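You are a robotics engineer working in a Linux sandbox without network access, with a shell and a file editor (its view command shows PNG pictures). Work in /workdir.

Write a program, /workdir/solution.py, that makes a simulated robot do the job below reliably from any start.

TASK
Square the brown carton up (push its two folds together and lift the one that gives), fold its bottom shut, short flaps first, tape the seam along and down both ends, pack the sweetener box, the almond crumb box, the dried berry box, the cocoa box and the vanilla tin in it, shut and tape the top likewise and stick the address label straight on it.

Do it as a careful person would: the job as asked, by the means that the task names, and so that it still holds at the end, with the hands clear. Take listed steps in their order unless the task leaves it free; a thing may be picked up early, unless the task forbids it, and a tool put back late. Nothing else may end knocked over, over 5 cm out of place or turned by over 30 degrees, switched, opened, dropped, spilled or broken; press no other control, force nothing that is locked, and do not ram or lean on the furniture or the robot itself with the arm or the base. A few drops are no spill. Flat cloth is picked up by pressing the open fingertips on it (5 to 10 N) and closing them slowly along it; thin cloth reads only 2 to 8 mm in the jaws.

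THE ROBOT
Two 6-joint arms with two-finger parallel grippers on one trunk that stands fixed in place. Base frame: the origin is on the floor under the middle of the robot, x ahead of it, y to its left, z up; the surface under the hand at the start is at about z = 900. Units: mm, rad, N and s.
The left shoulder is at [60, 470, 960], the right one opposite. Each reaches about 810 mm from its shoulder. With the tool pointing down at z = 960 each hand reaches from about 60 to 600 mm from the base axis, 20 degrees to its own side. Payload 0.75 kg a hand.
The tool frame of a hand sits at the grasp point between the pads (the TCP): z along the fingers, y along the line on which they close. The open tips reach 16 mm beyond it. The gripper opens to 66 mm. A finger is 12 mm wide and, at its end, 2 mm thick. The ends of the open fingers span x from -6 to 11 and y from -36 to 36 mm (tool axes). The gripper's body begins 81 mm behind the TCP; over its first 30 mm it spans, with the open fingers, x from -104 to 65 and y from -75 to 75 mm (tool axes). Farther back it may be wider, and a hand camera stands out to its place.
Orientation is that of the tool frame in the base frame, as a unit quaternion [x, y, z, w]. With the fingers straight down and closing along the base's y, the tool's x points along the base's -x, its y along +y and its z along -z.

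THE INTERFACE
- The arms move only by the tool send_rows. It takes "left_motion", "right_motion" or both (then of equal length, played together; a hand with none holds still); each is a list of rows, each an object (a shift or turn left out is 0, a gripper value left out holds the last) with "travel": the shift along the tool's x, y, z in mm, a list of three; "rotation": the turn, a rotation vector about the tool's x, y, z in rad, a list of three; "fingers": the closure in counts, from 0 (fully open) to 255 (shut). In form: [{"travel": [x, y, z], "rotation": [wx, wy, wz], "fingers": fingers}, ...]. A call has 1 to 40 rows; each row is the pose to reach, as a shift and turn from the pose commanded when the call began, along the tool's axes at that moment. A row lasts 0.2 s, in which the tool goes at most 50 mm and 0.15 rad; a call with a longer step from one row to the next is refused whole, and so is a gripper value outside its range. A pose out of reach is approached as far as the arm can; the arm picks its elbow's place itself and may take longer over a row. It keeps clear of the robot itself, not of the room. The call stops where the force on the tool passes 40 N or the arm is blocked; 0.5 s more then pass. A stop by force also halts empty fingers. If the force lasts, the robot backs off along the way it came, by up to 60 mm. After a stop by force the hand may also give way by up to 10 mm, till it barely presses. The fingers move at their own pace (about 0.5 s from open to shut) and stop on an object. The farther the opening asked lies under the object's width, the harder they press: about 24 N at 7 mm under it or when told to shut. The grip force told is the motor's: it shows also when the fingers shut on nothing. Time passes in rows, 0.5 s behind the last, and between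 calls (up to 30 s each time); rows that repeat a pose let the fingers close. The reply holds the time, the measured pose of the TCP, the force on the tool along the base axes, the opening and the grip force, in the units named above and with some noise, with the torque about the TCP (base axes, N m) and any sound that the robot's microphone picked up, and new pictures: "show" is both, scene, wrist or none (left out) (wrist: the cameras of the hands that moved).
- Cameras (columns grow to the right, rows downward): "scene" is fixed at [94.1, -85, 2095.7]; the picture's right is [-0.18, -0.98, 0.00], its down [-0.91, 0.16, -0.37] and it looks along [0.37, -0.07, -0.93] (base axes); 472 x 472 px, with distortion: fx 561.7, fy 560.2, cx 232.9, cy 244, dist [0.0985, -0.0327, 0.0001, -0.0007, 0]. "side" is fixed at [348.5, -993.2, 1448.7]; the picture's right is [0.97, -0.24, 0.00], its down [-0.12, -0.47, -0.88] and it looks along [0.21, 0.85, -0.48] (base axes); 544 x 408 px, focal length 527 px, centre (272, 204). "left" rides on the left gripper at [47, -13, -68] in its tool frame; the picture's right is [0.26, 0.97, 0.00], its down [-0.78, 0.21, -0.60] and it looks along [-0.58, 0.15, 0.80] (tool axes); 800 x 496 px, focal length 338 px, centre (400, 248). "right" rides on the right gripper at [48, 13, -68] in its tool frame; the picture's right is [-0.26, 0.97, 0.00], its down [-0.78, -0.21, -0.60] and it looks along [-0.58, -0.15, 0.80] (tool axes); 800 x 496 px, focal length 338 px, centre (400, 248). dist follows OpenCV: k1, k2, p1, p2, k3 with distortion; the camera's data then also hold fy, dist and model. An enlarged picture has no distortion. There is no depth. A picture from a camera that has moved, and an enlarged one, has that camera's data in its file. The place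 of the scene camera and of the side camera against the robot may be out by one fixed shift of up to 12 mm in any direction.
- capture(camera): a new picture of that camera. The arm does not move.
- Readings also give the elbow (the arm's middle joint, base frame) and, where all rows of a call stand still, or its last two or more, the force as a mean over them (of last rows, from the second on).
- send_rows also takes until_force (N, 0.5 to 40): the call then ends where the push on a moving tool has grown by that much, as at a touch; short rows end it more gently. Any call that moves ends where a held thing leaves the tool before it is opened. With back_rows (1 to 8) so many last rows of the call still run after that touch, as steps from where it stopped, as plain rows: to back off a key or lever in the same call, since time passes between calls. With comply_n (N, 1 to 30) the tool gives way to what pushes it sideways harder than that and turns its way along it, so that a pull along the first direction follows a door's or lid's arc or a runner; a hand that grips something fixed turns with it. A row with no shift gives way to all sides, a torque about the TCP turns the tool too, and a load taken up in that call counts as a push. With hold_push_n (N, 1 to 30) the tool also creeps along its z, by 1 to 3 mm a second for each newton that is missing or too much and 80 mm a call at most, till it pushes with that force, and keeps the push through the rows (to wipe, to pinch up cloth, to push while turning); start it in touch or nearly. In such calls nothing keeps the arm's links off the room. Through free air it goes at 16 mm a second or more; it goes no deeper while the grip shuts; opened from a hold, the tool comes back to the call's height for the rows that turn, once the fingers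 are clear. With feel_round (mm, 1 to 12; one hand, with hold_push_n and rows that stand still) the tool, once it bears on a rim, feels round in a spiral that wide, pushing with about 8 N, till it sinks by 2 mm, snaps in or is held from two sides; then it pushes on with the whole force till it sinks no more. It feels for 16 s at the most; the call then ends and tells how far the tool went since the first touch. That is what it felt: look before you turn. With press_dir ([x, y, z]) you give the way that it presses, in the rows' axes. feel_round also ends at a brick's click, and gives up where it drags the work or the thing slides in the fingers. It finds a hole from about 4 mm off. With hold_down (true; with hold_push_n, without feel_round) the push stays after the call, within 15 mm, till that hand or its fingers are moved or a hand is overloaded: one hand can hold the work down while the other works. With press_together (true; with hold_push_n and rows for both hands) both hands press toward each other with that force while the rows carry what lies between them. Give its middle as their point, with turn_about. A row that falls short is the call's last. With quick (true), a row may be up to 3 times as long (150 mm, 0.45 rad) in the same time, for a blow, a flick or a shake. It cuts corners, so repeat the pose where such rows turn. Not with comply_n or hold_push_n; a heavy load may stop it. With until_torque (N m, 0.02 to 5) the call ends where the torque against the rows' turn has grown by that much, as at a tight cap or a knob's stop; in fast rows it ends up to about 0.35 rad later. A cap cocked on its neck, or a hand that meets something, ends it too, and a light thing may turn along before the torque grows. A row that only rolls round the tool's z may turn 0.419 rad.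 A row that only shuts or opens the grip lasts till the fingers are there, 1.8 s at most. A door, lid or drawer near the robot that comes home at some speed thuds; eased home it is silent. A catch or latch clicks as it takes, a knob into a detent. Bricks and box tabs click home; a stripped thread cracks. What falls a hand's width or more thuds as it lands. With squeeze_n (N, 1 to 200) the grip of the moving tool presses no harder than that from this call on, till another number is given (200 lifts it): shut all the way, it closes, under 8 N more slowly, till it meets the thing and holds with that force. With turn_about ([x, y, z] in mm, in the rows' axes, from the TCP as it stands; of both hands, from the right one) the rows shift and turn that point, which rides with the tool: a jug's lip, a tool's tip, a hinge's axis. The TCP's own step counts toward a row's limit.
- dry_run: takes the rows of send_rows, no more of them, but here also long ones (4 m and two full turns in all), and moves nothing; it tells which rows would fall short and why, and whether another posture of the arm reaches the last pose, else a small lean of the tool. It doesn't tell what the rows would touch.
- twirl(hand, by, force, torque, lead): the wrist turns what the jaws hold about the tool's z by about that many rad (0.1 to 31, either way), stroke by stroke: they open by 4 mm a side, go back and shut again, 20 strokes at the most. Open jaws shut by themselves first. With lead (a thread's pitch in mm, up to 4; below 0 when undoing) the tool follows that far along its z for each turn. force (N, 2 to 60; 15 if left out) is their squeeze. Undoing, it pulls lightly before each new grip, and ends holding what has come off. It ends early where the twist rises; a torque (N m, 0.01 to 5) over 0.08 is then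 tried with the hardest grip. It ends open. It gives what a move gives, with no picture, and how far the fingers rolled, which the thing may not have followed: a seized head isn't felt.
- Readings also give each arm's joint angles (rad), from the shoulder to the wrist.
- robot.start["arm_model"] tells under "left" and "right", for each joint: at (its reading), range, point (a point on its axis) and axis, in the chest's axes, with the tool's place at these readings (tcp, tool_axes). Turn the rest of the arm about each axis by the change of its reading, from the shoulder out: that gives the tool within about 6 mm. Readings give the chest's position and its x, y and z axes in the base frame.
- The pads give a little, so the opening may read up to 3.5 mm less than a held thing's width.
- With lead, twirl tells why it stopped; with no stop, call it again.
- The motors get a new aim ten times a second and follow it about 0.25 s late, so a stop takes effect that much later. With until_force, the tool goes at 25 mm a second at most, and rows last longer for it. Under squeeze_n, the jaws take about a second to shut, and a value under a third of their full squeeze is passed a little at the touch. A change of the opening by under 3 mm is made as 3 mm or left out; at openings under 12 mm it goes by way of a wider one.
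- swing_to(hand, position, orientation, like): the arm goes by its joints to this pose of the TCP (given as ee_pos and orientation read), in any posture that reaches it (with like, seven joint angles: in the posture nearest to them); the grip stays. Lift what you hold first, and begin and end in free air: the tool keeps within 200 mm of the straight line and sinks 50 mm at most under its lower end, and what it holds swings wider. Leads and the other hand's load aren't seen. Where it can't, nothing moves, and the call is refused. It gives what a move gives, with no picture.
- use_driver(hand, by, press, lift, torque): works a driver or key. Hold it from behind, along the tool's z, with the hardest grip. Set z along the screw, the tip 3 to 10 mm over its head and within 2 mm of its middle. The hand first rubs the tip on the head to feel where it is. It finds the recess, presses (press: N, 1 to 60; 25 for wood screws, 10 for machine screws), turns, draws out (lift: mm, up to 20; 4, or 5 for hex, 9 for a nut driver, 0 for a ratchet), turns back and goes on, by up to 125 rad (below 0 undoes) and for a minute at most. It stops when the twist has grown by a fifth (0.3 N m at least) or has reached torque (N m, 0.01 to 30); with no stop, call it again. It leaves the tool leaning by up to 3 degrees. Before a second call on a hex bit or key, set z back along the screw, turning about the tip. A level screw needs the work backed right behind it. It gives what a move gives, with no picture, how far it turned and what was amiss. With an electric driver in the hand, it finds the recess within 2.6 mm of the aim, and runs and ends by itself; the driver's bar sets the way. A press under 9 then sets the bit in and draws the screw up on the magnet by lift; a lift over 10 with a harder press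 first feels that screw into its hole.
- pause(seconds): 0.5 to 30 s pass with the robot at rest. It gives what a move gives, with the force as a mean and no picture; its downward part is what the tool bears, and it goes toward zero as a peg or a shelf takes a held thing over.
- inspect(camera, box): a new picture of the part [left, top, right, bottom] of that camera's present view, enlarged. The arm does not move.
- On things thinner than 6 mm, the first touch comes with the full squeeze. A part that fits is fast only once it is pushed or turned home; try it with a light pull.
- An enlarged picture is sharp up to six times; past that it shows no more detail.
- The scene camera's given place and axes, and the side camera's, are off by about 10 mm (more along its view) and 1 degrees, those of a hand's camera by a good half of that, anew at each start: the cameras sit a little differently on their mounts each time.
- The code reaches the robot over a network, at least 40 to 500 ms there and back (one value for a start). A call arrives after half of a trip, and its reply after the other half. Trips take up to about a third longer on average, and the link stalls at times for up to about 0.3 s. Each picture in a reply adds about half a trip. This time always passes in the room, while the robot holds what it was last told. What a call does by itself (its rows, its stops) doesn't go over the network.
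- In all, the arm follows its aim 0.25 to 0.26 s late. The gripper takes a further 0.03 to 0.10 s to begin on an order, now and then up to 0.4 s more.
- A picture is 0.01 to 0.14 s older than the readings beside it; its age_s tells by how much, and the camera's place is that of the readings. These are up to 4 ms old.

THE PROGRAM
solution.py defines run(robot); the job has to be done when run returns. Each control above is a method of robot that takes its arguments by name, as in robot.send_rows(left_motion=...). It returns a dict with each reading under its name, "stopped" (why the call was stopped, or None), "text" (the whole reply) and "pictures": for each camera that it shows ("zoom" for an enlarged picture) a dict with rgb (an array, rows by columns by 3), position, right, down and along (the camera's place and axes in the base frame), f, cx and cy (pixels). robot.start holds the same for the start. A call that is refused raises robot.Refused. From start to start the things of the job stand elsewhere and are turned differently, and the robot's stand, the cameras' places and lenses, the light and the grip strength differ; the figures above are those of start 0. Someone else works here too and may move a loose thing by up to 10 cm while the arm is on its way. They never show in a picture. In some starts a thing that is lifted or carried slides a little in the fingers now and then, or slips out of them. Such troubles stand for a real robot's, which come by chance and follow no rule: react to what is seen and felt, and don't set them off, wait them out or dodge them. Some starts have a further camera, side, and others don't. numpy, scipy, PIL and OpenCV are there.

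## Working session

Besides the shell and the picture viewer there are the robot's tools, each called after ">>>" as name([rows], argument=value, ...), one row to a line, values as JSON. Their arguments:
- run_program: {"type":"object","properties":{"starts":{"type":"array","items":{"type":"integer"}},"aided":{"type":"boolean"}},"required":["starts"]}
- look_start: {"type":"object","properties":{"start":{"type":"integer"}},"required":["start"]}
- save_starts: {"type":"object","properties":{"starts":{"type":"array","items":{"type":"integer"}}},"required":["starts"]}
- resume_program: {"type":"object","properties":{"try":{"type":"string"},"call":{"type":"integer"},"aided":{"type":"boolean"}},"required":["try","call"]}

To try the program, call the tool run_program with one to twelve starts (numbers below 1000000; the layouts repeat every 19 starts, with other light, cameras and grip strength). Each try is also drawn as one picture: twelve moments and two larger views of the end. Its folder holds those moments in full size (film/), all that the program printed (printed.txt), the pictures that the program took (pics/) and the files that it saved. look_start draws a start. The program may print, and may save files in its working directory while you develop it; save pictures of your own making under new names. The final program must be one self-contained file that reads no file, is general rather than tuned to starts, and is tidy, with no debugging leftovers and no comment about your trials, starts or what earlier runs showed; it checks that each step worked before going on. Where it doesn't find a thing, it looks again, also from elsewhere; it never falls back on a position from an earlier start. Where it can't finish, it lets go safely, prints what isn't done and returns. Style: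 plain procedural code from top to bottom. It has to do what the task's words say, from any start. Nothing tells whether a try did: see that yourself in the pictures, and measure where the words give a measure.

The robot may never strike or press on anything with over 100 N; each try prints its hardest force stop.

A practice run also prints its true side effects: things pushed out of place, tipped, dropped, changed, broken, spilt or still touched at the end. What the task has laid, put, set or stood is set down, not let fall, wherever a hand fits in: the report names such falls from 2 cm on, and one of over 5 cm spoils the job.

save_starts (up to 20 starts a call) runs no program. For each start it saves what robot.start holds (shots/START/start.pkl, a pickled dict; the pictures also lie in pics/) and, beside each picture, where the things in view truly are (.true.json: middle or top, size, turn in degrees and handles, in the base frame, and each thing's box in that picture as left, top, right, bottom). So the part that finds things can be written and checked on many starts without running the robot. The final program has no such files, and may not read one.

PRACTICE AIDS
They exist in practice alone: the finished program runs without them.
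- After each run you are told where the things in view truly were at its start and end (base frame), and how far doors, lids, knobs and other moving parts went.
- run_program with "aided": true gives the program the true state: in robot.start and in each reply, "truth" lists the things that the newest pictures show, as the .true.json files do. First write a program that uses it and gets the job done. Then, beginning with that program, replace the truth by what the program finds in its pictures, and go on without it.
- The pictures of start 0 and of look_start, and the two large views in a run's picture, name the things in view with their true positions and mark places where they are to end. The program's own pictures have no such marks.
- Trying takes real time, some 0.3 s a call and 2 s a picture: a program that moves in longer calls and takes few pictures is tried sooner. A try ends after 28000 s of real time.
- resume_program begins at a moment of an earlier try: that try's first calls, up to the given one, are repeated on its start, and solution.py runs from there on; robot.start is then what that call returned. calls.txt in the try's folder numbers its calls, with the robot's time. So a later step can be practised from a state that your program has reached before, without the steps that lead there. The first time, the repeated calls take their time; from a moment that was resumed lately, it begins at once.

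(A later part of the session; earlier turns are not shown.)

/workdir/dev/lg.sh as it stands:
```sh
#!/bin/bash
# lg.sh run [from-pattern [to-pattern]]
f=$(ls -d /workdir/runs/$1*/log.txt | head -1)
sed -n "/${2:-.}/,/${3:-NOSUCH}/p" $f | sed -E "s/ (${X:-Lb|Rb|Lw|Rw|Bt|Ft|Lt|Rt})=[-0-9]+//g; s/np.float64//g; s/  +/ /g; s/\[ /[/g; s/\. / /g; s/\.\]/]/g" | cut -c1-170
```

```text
truly, at the end (base frame, mm): brown carton middle [512.0, -184.0, 950.0], turned -57.0 degrees; sweetener box middle [507.0, -246.0, 925.0], turned -154.0 degrees; brown carton inside top [449.0, -224.0, 908.0], turned -57.0 degrees; almond crumb box middle [456.0, -167.0, 925.0], turned 33.0 degrees; dried berry box middle [451.0, -291.0, 924.0], turned -155.0 degrees; cocoa box middle [391.0, -187.0, 924.0], turned 31.0 degrees; vanilla tin middle [421.0, -236.0, 923.0], turned -13.0 degrees; address label middle [521.0, 152.0, 989.0], turned -90.0 degrees; brown carton back top flap middle [409.0, -249.0, 1023.0], turned to 47.3 degrees (shut 90.0, open 0.0); red tape gun middle [488.0, -649.0, 929.0], turned 2.0 degrees; brown carton back wall middle [387.0, -264.0, 950.0], turned to 90.0 degrees (shut 90.0, open 0.0); brown carton right top flap middle [487.0, -283.0, 996.0], turned to 86.5 degrees (shut 90.0, open 0.0)
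truly, parts that move: brown carton left bottom flap turns from 90 (shut) to 0 (open) degrees: 0 at the start, -0.4 to 142.3 on the way, 89.7 at the end; brown carton front bottom flap turns from 90 (shut) to 0 (open) degrees: 0 at the start, -1.5 to 90.4 on the way, 90 at the end; brown carton left wall turns from 90 (shut) to 0 (open) degrees: 2 at the start, 2 to 135 on the way, 90 at the end; brown carton left top flap turns from 90 (shut) to 0 (open) degrees: 0 at the start, -0.8 to 132.2 on the way, 86.6 at the end; brown carton back bottom flap turns from 90 (shut) to 0 (open) degrees: 0 at the start, -31.2 to 90.4 on the way, 90 at the end; brown carton front top flap turns from 90 (shut) to 0 (open) degrees: 0 at the start, -49.6 to 69.1 on the way, 27.5 at the end; brown carton right bottom flap turns from 90 (shut) to 0 (open) degrees: -0 at the start, -0.6 to 149.7 on the way, 89.7 at the end; brown carton right wall turns from 90 (shut) to 0 (open) degrees: 2 at the start, 2 to 89.9 on the way, 89.9 at the end
  STOP 161 stopped in row 8 (right hand): the held thing left the tool; the commanded pose is now the measured one
FAILED fold the top shut a long flap would not fold ['fold_top', 'fold_long_flap', 'require']
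```

```bash
cd /workdir; for s in 39 40 45 42; do echo "=== $s"; X='Lb|Rb|Lw|Rw|Bw|Ft|Lt|Rt|Bt' dev/lg.sh 090_start$s 'CKPT short' 'FAILED\|CKPT fold_the_bottom'; done
```

```text
=== 39
CKPT short 165 t 401.0 cpu 23 00:25:45
 SEE 166 carton 0.95 [377 -219] 39 err [4 1] -0.6 flaps [-6 88 -1 93] shear -1 true [-6 83 -1 90]
 broken r in carton [-33.7 63.4 221.9] lag [6.2 1.5 2.4] F [-10 -1 -3]
 l in carton [79.7 58.1 182.5] lag [-7.4 -1 5.5] F [4 -3 2]
 170 C[316 -269 1022] y-52 t90 Bb=10 Fb=38
 shut r in carton [-6.3 63.6 169.3] lag [2.5 1.2 0.9] F [4 2 16]
 l in carton [84.9 58.3 182.5] lag [-4.2 -1.7 5.5] F [0 6 -2]
 171 C[315 -271 1021] y-52 t90 Bb=5 Fb=90
 173 gable C[315 -272 1021] y-51 t90 Bb=2 Fb=52
 SEE 176 carton 0.91 [375 -222] 39 err [5 0] -0.3 flaps [3 88 51 93] shear 0 true [2 86 52 90]
 SEE 177 carton 0.91 [375 -221] 39 err [5 1] -0.3 flaps [3 90 50 91] shear 0 true [2 86 52 90]
 broken l in carton [49.2 63.9 219.8] lag [2 -0.5 0.3] F [11 12 -4]
 r in carton [-77.4 65.9 155.8] lag [2.3 0.6 -1.2] F [-11 -2 -5]
 181 C[320 -270 1024] y-53 t86 Bb=37 Fb=51
 shut l in carton [2.5 68.4 188.9] lag [-15.3 5 20.5] F [-3 -3 19]
 r in carton [-76.8 63.5 157.4] lag [3.3 -0.5 0.4] F [-1 0 -1]
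 182 C[319 -268 1021] y-53 t90 Bb=74 Fb=52
 184 gable C[320 -270 1021] y-54 t89 Bb=38 Fb=51
 SEE 187 carton 0.91 [371 -230] 36 err [5 2] 0.1 flaps [39 82 50 89] shear -0 true [38 87 51 90]
 broken l in carton [63.7 68.5 248.2] lag [2.4 5.7 24.5] F [4 17 -7]
 r in carton [-76.3 61.8 155.8] lag [-0.6 0.4 -1.2] F [-5 0 -4]
 191 C[309 -278 1021] y-54 t90 Bb=38 Fb=51
 shut l in carton [22.2 69 161.3] lag [1.9 6.6 -7.1] F [0 -2 5]
 r in carton [-74.5 62.4 159.4] lag [3.3 -0.8 2.4] F [2 0 0]
 192 C[313 -278 1022] y-53 t90 Bb=35 Fb=54
 194 gable C[310 -265 1021] y-57 t90 Bb=34 Fb=52
 SEE 197 carton 0.92 [377 -224] 33 err [5 1] 0.1 flaps [34 84 51 90] shear -1 true [34 89 52 90]
 broken l in carton [60.3 60.8 216.5] lag [-3.7 -4 -8.6] F [0 -6 0]
 r in carton [-78.4 57.6 155.7] lag [0.1 1.4 -1.3] F [-5 0 -3]
 202 C[310 -265 1021] y-57 t90 Bb=35 Fb=52
 shut l in carton [6.3 66.5 183.6] lag [-11.8 2.7 15.2] F [-5 -12 30]
 r in carton [-76.9 62.8 158.5] lag [2.9 -0.1 1.5] F [2 0 0]
 203 C[318 -269 1021] y-54 t90 Bb=46 Fb=56
 205 gable C[341 -249 1043] y-58 t99 Bb=36 Fb=52
 SEE 208 carton 0.92 [378 -226] 32 err [5 1] -0.1 flaps [37 83 51 89] shear -1 true [36 88 52 90]
FAILED fold the bottom shut a long flap would not fold ['fold_bottom', 'fold_long_flap', 'require']
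=== 40
CKPT short 173 t 398.0 cpu 23 00:25:31
 SEE 174 carton 0.94 [375 -229] 46 err [5 -1] 0.3 flaps [-7 79 -5 93] shear -2 true [-8 90 -1 89]
 broken r in carton [-41.4 73.4 219.5] lag [4.1 -1.8 0 ] F [-13 -2 -3]
 l in carton [80.7 45.6 183.5] lag [2.3 0.1 6.5] F [6 2 1]
 178 C[341 -279 1021] y-37 t90 Bb=2 Fb=28
 shut r in carton [-11.5 72.5 168.9] lag [0.9 2.2 0.5] F [3 2 15]
 l in carton [83 47.5 183.7] lag [0.7 0.3 6.7] F [2 11 -3]
 179 C[340 -283 1021] y-37 t90 Fb=90
 181 gable C[340 -285 1021] y-36 t90 Bb=-4 Fb=52
 SEE 184 carton 0.96 [389 -225] 54 err [4 -1] -0.2 flaps [-2 83 50 93] shear -4 true [-4 90 52 90]
 SEE 185 carton 0.96 [390 -225] 54 err [4 -2] -0.4 flaps [-2 83 51 93] shear -3 true [-4 90 52 90]
 broken l in carton [43.7 55.1 226.4] lag [-0.4 -1.9 6.9] F [3 -9 8]
 r in carton [-79.1 60.9 156.7] lag [3.7 0.9 -0.3] F [-9 0 -4]
 189 C[340 -273 1023] y-42 t87 Bb=39 Fb=52
 shut l in carton [-0.1 67.3 190.6] lag [-13 9.6 22.2] F [5 15 12]
 r in carton [-80.1 59.8 158.8] lag [5.1 1.6 1.8] F [2 0 0]
 190 C[342 -273 1021] y-43 t90 Bb=78 Fb=52
 192 gable C[377 -249 1054] y-43 t104 Bb=46 Fb=52
 SEE 195 carton 0.96 [397 -231] 47 err [5 -1] 0.4 flaps [42 75 50 93] shear -2 true [41 90 51 89]
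 broken l in carton [55.2 51.5 223.6] lag [-0.5 -0.4 1 ] F [0 -3 4]
 r in carton [-78.1 61.3 156.8] lag [-0.4 1 -0.2] F [-5 1 -3]
 199 C[341 -277 1021] y-46 t90 Bb=41 Fb=51
 shut l in carton [0.5 60.2 188.6] lag [-16.7 7.2 20.2] F [0 6 21]
 r in carton [-78.1 55 161.1] lag [2.9 -0.1 4.1] F [2 0 1]
 200 C[339 -273 1021] y-48 t90 Bb=80 Fb=52
 202 gable C[380 -248 1053] y-49 t104 Bb=50 Fb=51
 SEE 205 carton 0.97 [403 -233] 42 err [4 -1] 0.2 flaps [44 83 52 93] shear -2 true [43 89 51 89]
 broken l in carton [57.9 53.3 224.2] lag [1.7 1 2.2] F [3 17 -7]
 r in carton [-77.1 63.4 157 ] lag [-1.1 2.2 0 ] F [-5 0 -3]
 209 C[343 -276 1021] y-50 t90 Bb=43 Fb=51
 shut l in carton [-0.7 64.5 192.4] lag [-17.5 9.3 24 ] F [1 22 19]
 r in carton [-79.2 59.3 160.7] lag [2.2 1.8 3.7] F [0 0 0]
 210 C[344 -272 1021] y-52 t90 Bb=75 Fb=51
 212 gable C[386 -248 1048] y-54 t101 Bb=48 Fb=50
 SEE 215 carton 0.95 [418 -230] 36 err [4 -1] 0.9 flaps [43 82 51 93] shear -2 true [43 89 50 89]
FAILED fold the bottom shut a long flap would not fold ['fold_bottom', 'fold_long_flap', 'require']
=== 45
CKPT short 205 t 468.0 cpu 24 00:28:30
 SEE 206 carton 0.95 [378 -234] 43 err [2 -2] -0.8 flaps [-8 86 -2 91] shear 0 true [-7 85 -1 85]
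 broken r in carton [-51 59.4 220.8] lag [4.1 1.9 1.3] F [-13 0 -3]
 l in carton [74.1 54.9 200.9] lag [2.3 2.9 23.9] F [5 5 0]
 210 C[327 -271 1021] y-51 t90 Bb=12 Fb=27
 shut r in carton [-19.7 57.3 168 ] lag [0.6 1.7 -0.4] F [3 1 13]
 l in carton [77.8 53.8 199.5] lag [0.2 2.4 22.5] F [0 5 0]
 211 C[322 -274 1021] y-51 t90 Bb=8 Fb=90
 213 gable C[322 -277 1021] y-49 t90 Bb=2 Fb=52
 SEE 216 carton 0.92 [381 -228] 41 err [3 -2] 0.3 flaps [2 83 50 90] shear 0 true [2 87 52 87]
 SEE 217 carton 0.92 [381 -228] 41 err [3 -2] 0.3 flaps [2 82 50 91] shear 0 true [2 87 52 87]
 broken l in carton [39.2 61.2 236 ] lag [-5.4 4.2 16.5] F [5 0 1]
 r in carton [-80.8 61.1 157.6] lag [1.7 0.9 0.6] F [-9 -1 -4]
 221 C[325 -269 1022] y-52 t89 Bb=35 Fb=51
 shut l in carton [13 59.4 152.6] lag [-2.5 5.2 -15.8] F [-5 -20 5]
 r in carton [-79.6 57.8 158.2] lag [2.9 1.1 1.2] F [0 1 0]
 222 C[322 -265 1022] y-52 t90 Bb=28 Fb=52
 224 gable C[327 -269 1021] y-52 t90 Bb=24 Fb=52
 SEE 227 carton 0.91 [389 -225] 37 err [2 -1] -0.5 flaps [24 81 51 90] shear 0 true [24 88 52 86]
 broken l in carton [-21 76.6 231.2] lag [-62.8 15.7 11.7] F [2 10 -2]
 r in carton [-79.2 63 162 ] lag [6.4 0.5 5 ] F [-3 0 -2]
 231 C[336 -265 1024] y-52 t91 Bb=29 Fb=52
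 shut l in carton [17.9 68.4 158.1] lag [4.7 7.2 -10.3] F [0 -2 5]
 r in carton [-81.3 63.3 159.8] lag [3.7 -0.6 2.8] F [-1 -1 -2]
 232 C[336 -266 1022] y-52 t90 Bb=29 Fb=52
 234 gable C[339 -266 1021] y-53 t90 Bb=25 Fb=52
 SEE 237 carton 0.91 [401 -221] 38 err [3 0] 0.7 flaps [25 83 50 88] shear -1 true [25 88 52 86]
 broken l in carton [-5.7 71.5 212.1] lag [-47.9 5.9 -7.4] F [8 15 -1]
 r in carton [-80.3 68 159.8] lag [4.6 0.5 2.8] F [-9 -2 -2]
 242 C[351 -266 1021] y-52 t90 Bb=29 Fb=50
 shut l in carton [8.7 67.2 157 ] lag [-11.6 2.4 -11.4] F [0 1 15]
 r in carton [-70.8 90.5 159 ] lag [3.6 -0.8 2 ] F [0 0 -1]
 243 C[375 -272 1021] y-35 t90 Bb=27 Fb=52
 245 gable C[402 -262 1033] y-47 t95 Bb=21 Fb=52
 SEE 248 carton 0.92 [453 -220] 43 err [2 0] 0.5 flaps [21 84 52 93] shear -1 true [21 88 52 87]
FAILED fold the bottom shut a long flap would not fold ['fold_bottom', 'fold_long_flap', 'require']
=== 42
CKPT short 182 t 393.6 cpu 23 00:26:20
 SEE 183 carton 0.94 [420 -188] 41 err [0 -3] -0.2 flaps [-8 80 -1 87] shear -2 true [-7 89 -1 84]
 broken r in carton [-42.8 57 223.1] lag [3.9 2.4 3.6] F [-13 0 -4]
 l in carton [80.8 51.1 169.4] lag [0.6 -0.8 -7.6] F [5 -9 0]
 187 C[358 -227 1021] y-51 t90 Bb=11 Fb=32
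 shut r in carton [-14.2 57 169 ] lag [-0.3 2.8 0.6] F [7 2 12]
 l in carton [85.2 50.7 170.2] lag [1.3 0.4 -6.8] F [0 2 -2]
 188 C[356 -229 1021] y-50 t90 Bb=5 Fb=90
 190 gable C[357 -231 1021] y-49 t90 Bb=2 Fb=52
 SEE 193 carton 0.97 [418 -186] 41 err [2 -3] -0.3 flaps [1 83 52 91] shear -2 true [2 89 52 87]
 SEE 194 carton 0.97 [418 -186] 41 err [2 -3] -0.3 flaps [1 83 51 90] shear -2 true [2 89 52 87]
 broken l in carton [47.1 54.2 222 ] lag [5.6 0.4 2.5] F [10 14 0]
 r in carton [-84 59.7 157.4] lag [1.4 0.8 0.4] F [-11 0 -2]
 198 C[363 -223 1021] y-50 t83 Bb=35 Fb=52
 shut l in carton [14.3 58 177.7] lag [-1 2.7 9.3] F [-1 -8 16]
 r in carton [-80.4 57.7 158.3] lag [2.3 0.4 1.3] F [-1 1 -1]
 199 C[359 -224 1021] y-51 t90 Bb=90 Fb=52
 201 gable C[360 -224 1021] y-50 t90 Bb=52 Fb=52
 SEE 204 carton 0.97 [422 -180] 40 err [2 -3] -0.2 flaps [54 84 51 93] shear -2 true [52 89 52 89]
CKPT fold_the_bottom_shut 204 t 471.9 cpu 37 00:28:49
```

```bash
cd /workdir; for s in 38 41 43 44 46 48 50 51; do echo "=== $s"; X='Lb|Rb|Lw|Rw|Bw|Ft|Lt|Rt|Bt' dev/lg.sh 090_start$s 'CKPT short' 'FAILED\|CKPT fold_the_bottom' | sed -n '9,$p' | grep -v "^ r in\|CKPT" | sed 's/in carton//; s/SEE [0-9]* carton//' | cut -c1-100 | tail -n +2; done
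```

```text
=== 38
  0.93 [396 -169] 44 err [2 0] -0.6 flaps [4 77 51 90] shear -2 true [2 91 52 89]
  0.94 [396 -169] 44 err [2 -1] -0.6 flaps [4 60 51 91] shear -2 true [2 91 52 89]
 broken l  [48.1 65.9 218 ] lag [4.8 0.5 -1.5] F [10 12 0]
 235 C[345 -215 1023] y-51 t86 Bb=36 Fb=52
 shut l  [13.6 73.4 178.6] lag [-0.8 0.8 10.2] F [0 -2 17]
 236 C[349 -220 1021] y-51 t90 Bb=90 Fb=52
 238 gable C[350 -220 1021] y-50 t90 Bb=52 Fb=52
  0.97 [411 -175] 39 err [2 -1] -0.8 flaps [54 83 52 92] shear -2 true [52 91 52 90]
=== 41
  0.93 [428 -175] 42 err [3 0] 0.2 flaps [4 78 51 89] shear -0 true [2 90 52 88]
  0.95 [428 -175] 42 err [3 0] 0.2 flaps [3 78 52 89] shear -0 true [2 90 52 88]
 broken l  [45.4 58.8 219.1] lag [3.9 1.3 -0.4] F [9 12 0]
 218 C[374 -214 1023] y-51 t82 Bb=35 Fb=52
 shut l  [-6.4 64.6 183.8] lag [-17.2 5.6 15.4] F [-4 -8 18]
 219 C[377 -215 1021] y-51 t84 Bb=83 Fb=52
 221 gable C[381 -158 1029] y-74 t90 Bb=45 Fb=52
  0.94 [448 -137] 15 err [2 -2] -0.7 flaps [47 78 48 87] shear -2 true [45 90 52 88]
=== 43
  0.94 [368 -224] 38 err [2 2] -0.2 flaps [2 85 51 91] shear -3 true [2 91 52 91]
  0.94 [368 -224] 38 err [2 2] -0.4 flaps [2 85 52 92] shear -3 true [2 91 52 91]
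 broken l  [44.6 64.2 223.6] lag [-1 0.9 4.1] F [9 7 0]
 194 C[309 -266 1021] y-54 t83 Bb=39 Fb=52
 shut l  [15 69.4 178.5] lag [-3.2 4.4 10.1] F [-2 -8 16]
 195 C[307 -268 1021] y-55 t90 Bb=90 Fb=52
 197 gable C[307 -268 1021] y-54 t90 Bb=52 Fb=52
  0.96 [369 -224] 35 err [2 2] -1.1 flaps [53 83 52 86] shear -3 true [52 91 52 90]
=== 44
  0.95 [375 -171] 42 err [4 -1] 0.6 flaps [4 91 48 93] shear -2 true [2 89 52 85]
  0.93 [375 -171] 42 err [4 -1] 0.6 flaps [4 88 49 92] shear -2 true [2 89 52 85]
 broken l  [42 62.5 222.8] lag [-0.1 -1.3 3.3] F [11 11 -1]
 200 C[323 -218 1021] y-49 t83 Bb=38 Fb=51
 shut l  [12.4 64 178 ] lag [-4.5 -1.4 9.6] F [-3 -7 19]
 201 C[320 -222 1021] y-50 t90 Bb=90 Fb=52
 203 gable C[320 -222 1021] y-50 t90 Bb=52 Fb=52
  0.96 [380 -174] 40 err [3 -1] 0.2 flaps [55 81 50 85] shear -0 true [52 88 52 88]
=== 46
  0.97 [373 -247] 40 err [2 -1] 1.0 flaps [2 80 52 90] shear -0 true [2 90 52 90]
  0.95 [373 -247] 40 err [1 -1] 1.0 flaps [3 80 52 92] shear 0 true [2 90 52 90]
 broken l  [54.7 49.7 214.6] lag [10.7 -3.6 -4.9] F [7 -6 8]
 208 C[314 -283 1023] y-53 t85 Bb=39 Fb=52
 shut l  [15.9 57.7 181.1] lag [-0.8 1.3 12.7] F [4 12 12]
 209 C[314 -287 1021] y-54 t90 Bb=90 Fb=52
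 211 gable C[314 -287 1021] y-54 t90 Bb=53 Fb=52
  0.96 [375 -243] 36 err [2 -1] -0.3 flaps [52 69 52 90] shear 0 true [53 90 52 90]
=== 48
  0.94 [381 -168] 45 err [2 1] -0.1 flaps [2 82 51 90] shear -1 true [2 89 52 86]
  0.94 [381 -168] 45 err [2 1] 0.2 flaps [2 82 51 89] shear -1 true [2 89 52 86]
 broken l  [41.5 61.6 219 ] lag [-0.4 -0.2 -0.5] F [11 10 -2]
 185 C[329 -214 1021] y-48 t85 Bb=39 Fb=52
 shut l  [13.9 65.3 174.8] lag [-1.4 1.7 6.4] F [-4 -6 19]
 186 C[327 -217 1021] y-49 t90 Bb=90 Fb=52
 188 gable C[327 -217 1021] y-49 t90 Bb=52 Fb=52
  0.94 [384 -167] 41 err [2 2] 0.2 flaps [55 81 51 93] shear -0 true [52 88 52 88]
=== 50
  0.93 [379 -171] 47 err [0 3] -0.5 flaps [2 86 51 93] shear 0 true [2 90 52 88]
  0.93 [379 -171] 48 err [0 3] -0.3 flaps [3 85 50 93] shear 0 true [2 90 52 88]
 broken l  [45 58.3 223.8] lag [2.6 -0.4 4.3] F [11 11 0]
 203 C[336 -220 1021] y-44 t83 Bb=35 Fb=52
 shut l  [14 62.1 180 ] lag [-2 1.4 11.6] F [-2 -7 20]
 204 C[333 -222 1021] y-45 t90 Bb=90 Fb=52
 206 gable C[334 -222 1021] y-45 t90 Bb=52 Fb=52
  0.96 [381 -166] 45 err [0 5] 0.2 flaps [54 85 50 87] shear 2 true [52 90 52 88]
=== 51
  0.96 [376 -224] 37 err [6 0] 0.9 flaps [4 85 49 93] shear -1 true [2 88 52 90]
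  0.95 [376 -223] 36 err [6 1] 0.4 flaps [4 88 48 92] shear -1 true [2 88 52 90]
 broken l  [43 63.7 222.2] lag [-1.3 -1.8 2.7] F [6 -2 3]
 199 C[318 -266 1021] y-55 t84 Bb=40 Fb=51
 shut l  [17.2 65 179.5] lag [-1.7 -0 11.1] F [-2 -11 18]
 200 C[315 -268 1021] y-55 t90 Bb=90 Fb=52
 202 gable C[316 -268 1021] y-54 t90 Bb=52 Fb=52
  0.97 [380 -223] 37 err [4 1] 0.5 flaps [55 83 50 85] shear -2 true [52 88 52 90]
```

```bash
cd /workdir; for s in 43 46 51 50 42; do echo "=== $s"; X='Lb|Rb|Lw|Rw|Bw|Fb|Bb' dev/lg.sh 090_start$s 'CKPT topshort' 'FAILED\|CKPT fold_the_top' | sed 's/in carton//; s/SEE [0-9]* carton//' | cut -c1-110 | head -42; done
```

```text
=== 43
CKPT topshort 675 t 1365.0 cpu 121 01:05:06
  0.95 [392 -225] 33 err [0 1] 0.6 flaps [-33 87 -32 77] shear 2 true [-33 78 -31 75]
 wedge r  [-29.3 3 72.5] lag [0.9 2 4 ] F [0 0 5]
 l  [100.7 73 139.4] lag [2.6 -1.3 1.4] F [0 9 0]
 681 C[453 -184 950] y-58 t90 Bt=-31 Ft=-31 Lt=109 Rt=99
 bent l  [29.1 73.8 115 ] lag [-2.3 -0 1.3] F [1 2 0]
683 l [376 -149 1015] lag [-2 -1.3 1.3] rot 0.8 F [0 3 0] w 3.1
 683 C[452 -184 952] y-57 t91 Bt=-31 Ft=68 Lt=110 Rt=100
 686 free C[452 -185 950] y-57 t90 Bt=-31 Ft=38 Lt=88 Rt=82
  0.95 [391 -227] 33 err [-1 1] -0.1 flaps [38 81 -32 83] shear 1 true [38 88 -31 82]
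CKPT trapped 689 t 1406.6 cpu 127 01:07:23
  0.95 [391 -227] 32 err [0 1] -0.7 flaps [39 84 -32 89] shear 2 true [38 88 -31 82]
 broken r  [-41.1 57.7 157 ] lag [3.9 0.9 7.5] F [-11 0 -2]
 l  [82.5 61.8 79.8] lag [0.6 1.6 -1.2] F [4 8 0]
 694 C[447 -185 950] y-55 t90 Bt=32 Ft=30 Lt=84 Rt=85
 shut r  [-13.8 58.7 100.5] lag [-0.2 -0.6 2.1] F [3 1 8]
 l  [84.3 61.4 79.4] lag [-0.1 1.1 -1.6] F [0 5 1]
 695 C[446 -186 950] y-54 t90 Bt=87 Ft=30 Lt=90 Rt=90
 697 gable C[445 -186 950] y-54 t90 Bt=50 Ft=30 Lt=87 Rt=87
  0.97 [384 -229] 36 err [-1 2] -0.2 flaps [28 84 52 90] shear -0 true [30 87 50 87]
  0.96 [384 -228] 36 err [-1 2] -0.1 flaps [29 85 52 89] shear -0 true [30 87 50 87]
 broken l  [69 63.5 158.5] lag [3.2 0.9 2.5] F [3 14 -4]
 r  [-81.2 60.6 80.1] lag [0.4 -0.5 -0.9] F [-6 0 -3]
 705 C[445 -186 950] y-54 t90 Bt=50 Ft=30 Lt=87 Rt=87
 shut l  [-3.5 69.1 124.7] lag [-17.8 2.9 26.3] F [-5 -6 27]
 r  [-80.1 64.9 82.1] lag [3.5 0.8 1.1] F [0 2 -1]
 706 C[449 -190 950] y-55 t90 Bt=50 Ft=67 Lt=88 Rt=88
 708 gable C[461 -189 950] y-65 t85 Bt=48 Ft=24 Lt=87 Rt=87
  0.96 [390 -221] 25 err [-1 1] 0.1 flaps [30 85 49 92] shear -1 true [30 87 48 87]
 broken l  [59.9 68.6 155.4] lag [3 -0.2 -0.4] F [0 -17 4]
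 r  [-88.2 50.9 81 ] lag [-0.4 0.5 -0 ] F [-6 -1 -3]
 715 C[458 -190 950] y-65 t90 Bt=48 Ft=30 Lt=87 Rt=87
 shut l  [16.6 66.5 83.4] lag [0.1 4.1 -15 ] F [-1 -8 15]
 r  [-79.3 58.4 83.1] lag [1.9 -0.5 2.1] F [-1 0 0]
 716 C[454 -186 950] y-60 t90 Bt=80 Ft=32 Lt=118
 718 gable C[478 -194 950] y-70 t90 Bt=49 Ft=19 Lt=87 Rt=87
  0.97 [412 -216] 16 err [-1 0] 0.3 flaps [30 89 50 89] shear 0 true [30 87 49 87]
 broken l  [58 68.7 154.2] lag [1.4 0.2 -1.6] F [-1 11 -3]
 r  [-89.2 49.4 80.7] lag [-1.3 -0.3 -0.3] F [-5 -2 -2]
 725 C[484 -196 950] y-74 t90 Bt=49 Ft=31 Lt=87 Rt=87
 shut l  [-2.8 60.3 118.1] lag [-16.8 -0.6 19.7] F [0 -20 30]
 r  [-82 53.9 82.9] lag [1.7 0.2 1.9] F [-2 -1 -1]
=== 46
CKPT topshort 742 t 1749.4 cpu 115 01:17:43
  0.94 [383 -245] 37 err [1 -1] 0.7 flaps [-30 75 -35 78] shear -1 true [-30 79 -34 77]
 wedge r  [-27.5 -1.4 72.1] lag [1.9 -0.1 3.6] F [0 0 4]
 l  [98.5 72.6 140.2] lag [2.2 0.3 0.7] F [1 8 0]
 750 C[442 -201 950] y-54 t90 Bt=-34 Ft=-28 Lt=106 Rt=105
 bent l  [26.3 72 120.4] lag [-3 0.6 6.7] F [3 5 1]
752 l [362 -170 1020] lag [-2.7 -1.3 6.7] rot 0.8 F [0 6 1] w 2.6
 752 C[442 -202 957] y-55 t93 Bt=-34 Ft=67 Lt=108 Rt=106
 755 free C[440 -204 950] y-54 t90 Bt=-34 Ft=31 Lt=84 Rt=85
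  0.96 [381 -248] 36 err [0 -1] 0.2 flaps [30 72 -36 87] shear -0 true [31 84 -34 85]
CKPT trapped 758 t 1799.9 cpu 123 01:20:13
  0.96 [382 -249] 36 err [0 -2] 0.2 flaps [31 70 -35 89] shear -0 true [31 84 -34 85]
 broken r  [-36.5 59.3 156.3] lag [5.5 0.1 6.8] F [-10 0 -2]
 l  [83.2 57.3 70 ] lag [-1.9 2.9 -11 ] F [4 7 -2]
 763 C[437 -204 950] y-53 t90 Bt=36 Ft=31 Lt=86 Rt=85
 shut r  [0.6 60 99 ] lag [1.1 0.3 0.6] F [2 1 7]
 l  [88.8 53.1 70.9] lag [-8.4 3.2 -10.1] F [0 8 -1]
 764 C[428 -206 950] y-49 t90 Bt=89 Ft=31 Lt=90 Rt=90
 766 gable C[426 -206 950] y-49 t90 Bt=51 Ft=31 Lt=87 Rt=87
  0.97 [372 -256] 41 err [0 -2] 0.5 flaps [30 68 51 89] shear -0 true [31 87 51 87]
  0.97 [372 -256] 41 err [0 -2] 0.5 flaps [30 68 51 90] shear -0 true [31 87 51 87]
 broken l  [66.8 52.5 159.7] lag [1.6 -0.6 3.8] F [1 6 0]
 r  [-81.7 63.5 78 ] lag [-1.1 -0.8 -3 ] F [-6 0 -2]
 774 C[432 -205 950] y-51 t90 Bt=51 Ft=31 Lt=87 Rt=87
 shut l  [-5.8 64.2 123.2] lag [-18.9 3.2 24.8] F [-2 4 24]
 r  [-81.6 63.9 82.3] lag [3.3 -0.1 1.3] F [0 -1 0]
 775 C[437 -208 950] y-53 t90 Bt=52 Ft=74 Lt=89 Rt=89
 777 gable C[463 -207 950] y-66 t90 Bt=50 Ft=35 Lt=87 Rt=87
  0.96 [396 -238] 24 err [1 -1] 0.2 flaps [32 72 50 89] shear -0 true [32 87 50 87]
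 broken l  [56.9 65.2 159.9] lag [-0 -1.3 4.4] F [0 -11 4]
 r  [-87 48.3 80.2] lag [-0.8 0 -0.8] F [-6 0 -2]
 784 C[462 -207 950] y-66 t90 Bt=50 Ft=32 Lt=87 Rt=87
 shut l  [6.1 63.2 112.8] lag [-5.5 1.3 14.4] F [-2 -4 25]
 r  [-83.3 52.1 82.8] lag [2.4 -1.5 1.8] F [0 -1 0]
 785 C[463 -206 950] y-64 t90 Bt=59 Ft=40 Lt=88
 787 gable C[472 -204 949] y-65 t82 Bt=51 Ft=21 Lt=87 Rt=87
  0.97 [403 -238] 26 err [0 0] -0.4 flaps [32 72 51 89] shear 0 true [32 87 51 87]
 broken l  [57.4 67.1 163.5] lag [0.2 0.3 8 ] F [1 2 0]
 r  [-86.5 51.2 81 ] lag [-0.3 1.1 -0 ] F [-5 0 -2]
 794 C[469 -206 950] y-64 t90 Bt=51 Ft=32 Lt=87 Rt=87
 shut l  [5.7 67.5 112.7] lag [-6.8 4.3 14.3] F [-5 -10 26]
 r  [-81.7 62 83.9] lag [3.7 1.2 2.9] F [-2 -1 -1]
=== 51
CKPT topshort 762 t 1590.9 cpu 122 01:12:46
  0.96 [391 -224] 33 err [3 1] -0.5 flaps [-26 88 -32 78] shear 2 true [-26 79 -31 76]
 wedge r  [-25 3.1 72.4] lag [2.8 1.7 3.9] F [1 1 5]
 l  [96.1 72.6 145 ] lag [-0.7 0.2 4.1] F [0 9 0]
 770 C[450 -184 950] y-57 t90 Bt=-30 Ft=-23 Lt=109 Rt=99
 bent l  [27 74 127.7] lag [-8.2 0.7 14 ] F [0 -2 0]
772 l [371 -151 1028] lag [-7.3 -3.8 14 ] rot 1.6 F [1 -2 0] w 4.5
 772 C[449 -184 959] y-56 t94 Bt=-30 Ft=60 Lt=112 Rt=102
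 775 free C[450 -187 950] y-57 t90 Bt=-30 Ft=30 Lt=88 Rt=81
  0.95 [392 -227] 33 err [3 0] 0.2 flaps [32 80 -32 86] shear 1 true [30 88 -30 81]
CKPT trapped 778 t 1636.1 cpu 129 01:14:51
  0.95 [392 -227] 33 err [3 1] 0.4 flaps [31 84 -32 86] shear 1 true [30 88 -30 81]
 broken r  [-49.7 60.5 153.9] lag [1.5 1 4.4] F [-17 0 0]
 l  [82 64.7 98.5] lag [6.2 -0.2 17.5] F [7 -1 1]
 783 C[455 -186 950] y-56 t87 Bt=23 Ft=23 Lt=82 Rt=82
 shut r  [-36.2 82.7 98.9] lag [0.4 -1.4 0.5] F [2 1 11]
 l  [79.7 64 99.8] lag [19.8 -2.5 18.8] F [3 -6 2]
 784 C[479 -171 950] y-45 t90 Bt=87 Ft=27 Lt=90
 786 gable C[466 -173 950] y-40 t90 Bt=50 Ft=27 Lt=87 Rt=87
  0.97 [420 -228] 50 err [2 0] 0.4 flaps [29 85 50 90] shear -1 true [27 87 50 87]
  0.96 [421 -229] 51 err [2 -1] 0.5 flaps [29 78 50 93] shear 0 true [27 87 50 87]
 broken l  [67.1 57.3 180.4] lag [0.8 2.2 24.4] F [6 19 -6]
 r  [-80.7 64.9 79.6] lag [0 0.9 -1.4] F [-7 0 -2]
 794 C[474 -171 950] y-43 t90 Bt=50 Ft=27 Lt=87 Rt=87
 shut l  [15.2 60.2 83.8] lag [2.2 3.4 -14.6] F [-5 -14 5]
 r  [-80.5 61.1 83.3] lag [4.4 1.9 2.3] F [-1 0 -1]
 795 C[476 -170 950] y-45 t90 Bt=50 Ft=31 Lt=117
 797 gable C[484 -167 949] y-45 t83 Bt=49 Ft=16 Lt=87 Rt=87
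  0.96 [429 -220] 45 err [3 1] 0.0 flaps [27 82 50 90] shear -1 true [26 87 49 87]
 broken l  [69.8 60.1 153.4] lag [-0.7 -0.7 -2.8] F [2 17 -4]
 r  [-80.4 69.3 78.1] lag [-1.8 0.6 -2.9] F [-8 1 -1]
 805 C[489 -174 950] y-49 t90 Bt=49 Ft=26 Lt=87 Rt=87
 shut l  [-3.9 68.7 124.7] lag [-18.8 -0.5 26.3] F [-5 -5 31]
 r  [-79.5 69.1 82.9] lag [3.6 1.2 1.9] F [0 0 0]
 806 C[495 -182 950] y-53 t90 Bt=49 Ft=69 Lt=88 Rt=88
 808 gable C[503 -179 949] y-56 t83 Bt=48 Ft=15 Lt=87 Rt=87
  0.97 [440 -221] 35 err [3 1] 0.9 flaps [29 86 48 87] shear -0 true [27 87 48 87]
 broken l  [69.8 62.8 160.4] lag [1.7 -0.9 4.3] F [0 -6 4]
 r  [-79.3 58.1 79.4] lag [0.3 0.6 -1.6] F [-6 0 -2]
 817 C[499 -182 950] y-56 t90 Bt=48 Ft=27 Lt=87 Rt=87
 shut l  [-2.6 65.8 124.2] lag [-19.3 0.8 25.8] F [-3 -4 33]
 r  [-77.2 63.8 82.8] lag [3.9 0.6 1.8] F [-2 -1 0]
=== 50
CKPT topshort 673 t 1318.1 cpu 121 01:00:21
  0.94 [383 -174] 45 err [-3 2] -0.9 flaps [-32 85 -34 82] shear 0 true [-32 79 -33 79]
 wedge r  [-32.4 1.4 70.5] lag [0.3 -2 2 ] F [1 0 4]
 l  [99.5 72.9 137.4] lag [2.5 -0.6 -0.9] F [3 8 2]
 680 C[439 -122 951] y-44 t90 Bt=-33 Ft=-34 Lt=104 Rt=110
 SHORT 681 ["left hand out of reach, approached as far as the arm can: row 2 (row 2: the arm can't take that p
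FAILED fold the top shut a pose was out of reach ['fold_top', 'trap_short_flaps', 'move', 'play']
=== 42
CKPT topshort 710 t 1430.1 cpu 135 01:04:15
  0.93 [441 -178] 37 err [1 -2] 0.7 flaps [-26 80 -37 77] shear 1 true [-27 76 -34 74]
 wedge r  [-28 -1.4 72.5] lag [1 0.7 4 ] F [-1 0 5]
 l  [96.3 71.4 140.5] lag [1.7 0 -0.2] F [0 10 0]
 717 C[497 -131 950] y-54 t90 Bt=-34 Ft=-23 Lt=106 Rt=105
 bent l  [28 71.2 113.1] lag [-1 -0 -0.7] F [0 -1 1]
719 l [422 -103 1013] lag [-0.8 -0.6 -0.7] rot 0.5 F [0 -1 1] w 2.7
 719 C[498 -132 953] y-55 t91 Bt=-34 Ft=71 Lt=108 Rt=106
 722 free C[494 -134 950] y-54 t90 Bt=-34 Ft=37 Lt=88 Rt=82
  0.95 [438 -182] 37 err [0 -3] 0.5 flaps [37 83 -36 85] shear 1 true [37 88 -34 82]
CKPT trapped 725 t 1471.9 cpu 141 01:06:16
  0.96 [438 -181] 36 err [1 -2] 0.2 flaps [37 84 -36 85] shear 2 true [37 88 -34 82]
 broken r  [-38.9 58.6 154.9] lag [5.5 1.2 5.4] F [-13 0 -2]
 l  [85.2 55.1 74.1] lag [2.6 0.4 -6.9] F [6 -8 -1]
 730 C[492 -133 950] y-51 t90 Bt=35 Ft=31 Lt=85 Rt=85
 shut r  [-12.5 56.9 97.5] lag [1.3 1.3 -0.9] F [4 0 11]
 l  [84.9 54.3 74.8] lag [0.7 0.9 -6.2] F [0 0 -2]
 731 C[490 -133 950] y-51 t90 Bt=90 Ft=31 Lt=90 Rt=90
 733 gable C[490 -133 950] y-51 t90 Bt=51 Ft=31 Lt=87 Rt=87
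  0.97 [434 -181] 40 err [0 -2] 0.5 flaps [31 81 51 93] shear -1 true [31 87 51 87]
  0.98 [435 -181] 40 err [0 -2] 0.5 flaps [31 81 51 93] shear -0 true [31 87 51 87]
 broken l  [65 55.7 154 ] lag [1.6 -0.9 -1.7] F [0 -10 3]
 r  [-82.5 58.9 81.8] lag [-0.8 1.7 0.8] F [-8 0 -1]
 741 C[492 -132 950] y-52 t90 Bt=51 Ft=31 Lt=87 Rt=87
 shut l  [12.5 56.5 106.3] lag [-0.9 0.1 7.9] F [-1 -6 16]
 r  [-81.9 57.4 84.7] lag [2.6 0.6 3.7] F [-4 0 0]
 742 C[494 -130 950] y-52 t90 Bt=52 Ft=90 Lt=90
 744 gable C[494 -130 950] y-52 t90 Bt=51 Ft=52 Lt=87 Rt=87
  0.97 [438 -177] 39 err [0 -2] 0.6 flaps [52 80 51 88] shear -0 true [52 87 51 87]
CKPT fold_the_top_shut 747 t 1548.1 cpu 154 01:09:39
```

```bash
cd /workdir; ls runs/090_start39 | grep -v "^v_\|^ck_" ; sed -n '186,194p' runs/090_start39/calls.txt | cut -c1-600; grep SHORT runs/090*/log.txt | cut -c1-420
```

```text
calls.txt
film
film.png
log.txt
pics
printed.txt
solution.py
186 485.1 s send_rows
187 485.4 s inspect
188 495.0 s send_rows
189 497.2 s send_rows
190 498.4 s send_rows
191 500.1 s send_rows
192 505.1 s send_rows
193 509.9 s pause
194 514.6 s send_rows
runs/090_start50/log.txt:  SHORT 681 ["left hand out of reach, approached as far as the arm can: row 2 (row 2: the arm can't take that pose from this posture; short by 4.0 mm and 0.07 rad)"]
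```

```bash
cd /workdir; for s in 38 41 42 43 44 46 48 50 51; do echo "== $s $(grep -h 'CKPT' runs/090_start$s/log.txt | grep -v 'CKPT \(open\|short\|gun\|hover\|edge\|cut\|flipped\|topshort\|trapped\)' | awk '{printf "%s=%d ", substr($2,1,14), $5}')"; grep -h "heard \|  bare\|Taping\|bottom up" runs/090_start$s/log.txt | cut -c1-110 | tr '\n' ';' | sed 's/  */ /g'; echo; done
```

```text
== 38 find_the_thing=118 square_the_car=247 fold_the_botto=578 tape_the_botto=982 turn_the_carto=1135 pack_the_sweet=1238 pack_the_almon=1350 pack_the_dried=1430 pack_the_cocoa=1515 pack_the_vanil=1582 fold_the_top_s=1847 tape_the_top=2021 
 heard 11 {-1: 2, 1: 0} True; bare []; heard 8 {-1: 2, 1: 0} True; bare []; bottom up 0.00; heard 17 {-1: 3, 1: 5} True; bare [];
== 41 find_the_thing=115 square_the_car=289 fold_the_botto=517 tape_the_botto=931 turn_the_carto=1088 pack_the_sweet=1195 pack_the_almon=1300 pack_the_dried=1406 pack_the_cocoa=1542 pack_the_vanil=1630 fold_the_top_s=1894 tape_the_top=2065 
 heard 14 {-1: 2, 1: 3} True; bare [-95]; heard 9 {-1: 4, 1: 3} True; bare []; bottom up 0.05; heard 14 {-1: 3, 1: 3} True; bare [];
== 42 find_the_thing=117 square_the_car=244 fold_the_botto=471 tape_the_botto=627 turn_the_carto=786 pack_the_sweet=891 pack_the_almon=999 pack_the_dried=1083 pack_the_cocoa=1207 pack_the_vanil=1293 fold_the_top_s=1548 tape_the_top=1699 stick_the_labe=1782 
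 heard 17 {-1: 4, 1: 5} True; bare []; bottom up 0.17; heard 16 {-1: 3, 1: 3} True; bare [];
== 43 find_the_thing=113 square_the_car=242 fold_the_botto=463 tape_the_botto=633 turn_the_carto=786 pack_the_sweet=925 pack_the_almon=1013 pack_the_dried=1097 pack_the_cocoa=1182 pack_the_vanil=1229 
 heard 15 {-1: 3, 1: 3} True; bare []; bottom up 0.05;
== 44 find_the_thing=136 square_the_car=271 fold_the_botto=497 tape_the_botto=848 turn_the_carto=1007 pack_the_sweet=1118 pack_the_almon=1225 pack_the_dried=1327 pack_the_cocoa=1430 pack_the_vanil=1564 fold_the_top_s=1831 tape_the_top=2045 
 heard 10 {-1: 2, 1: 0} True; bare []; heard 8 {-1: 2, 1: 0} True; bare []; bottom up 0.05; heard 19 {-1: 3, 1: 6} True; bare [];
== 46 find_the_thing=141 square_the_car=319 fold_the_botto=562 tape_the_botto=1003 turn_the_carto=1179 pack_the_sweet=1282 pack_the_almon=1339 pack_the_dried=1437 pack_the_cocoa=1539 pack_the_vanil=1595 
 heard 10 {-1: 2, 1: 0} True; bare []; heard 10 {-1: 4, 1: 0} True; bare []; bottom up 0.03;
== 48 find_the_thing=134 square_the_car=259 fold_the_botto=505 
 heard 12 {-1: 2, 1: 4} True; bare [-95, -85, -75, 85, 95]; heard 10 {-1: 4, 1: 4} True;
== 50 find_the_thing=116 square_the_car=260 fold_the_botto=470 tape_the_botto=624 turn_the_carto=777 pack_the_sweet=857 pack_the_almon=941 pack_the_dried=1018 pack_the_cocoa=1100 pack_the_vanil=1183 
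 heard 15 {-1: 2, 1: 4} True; bare []; bottom up 0.01;
== 51 find_the_thing=117 square_the_car=257 fold_the_botto=484 tape_the_botto=862 turn_the_carto=1022 pack_the_sweet=1132 pack_the_almon=1223 pack_the_dried=1314 pack_the_cocoa=1399 pack_the_vanil=1450 
 heard 12 {-1: 3, 1: 0} True; bare []; heard 15 {-1: 5, 1: 4} True; bare []; bottom up 0.05;
```

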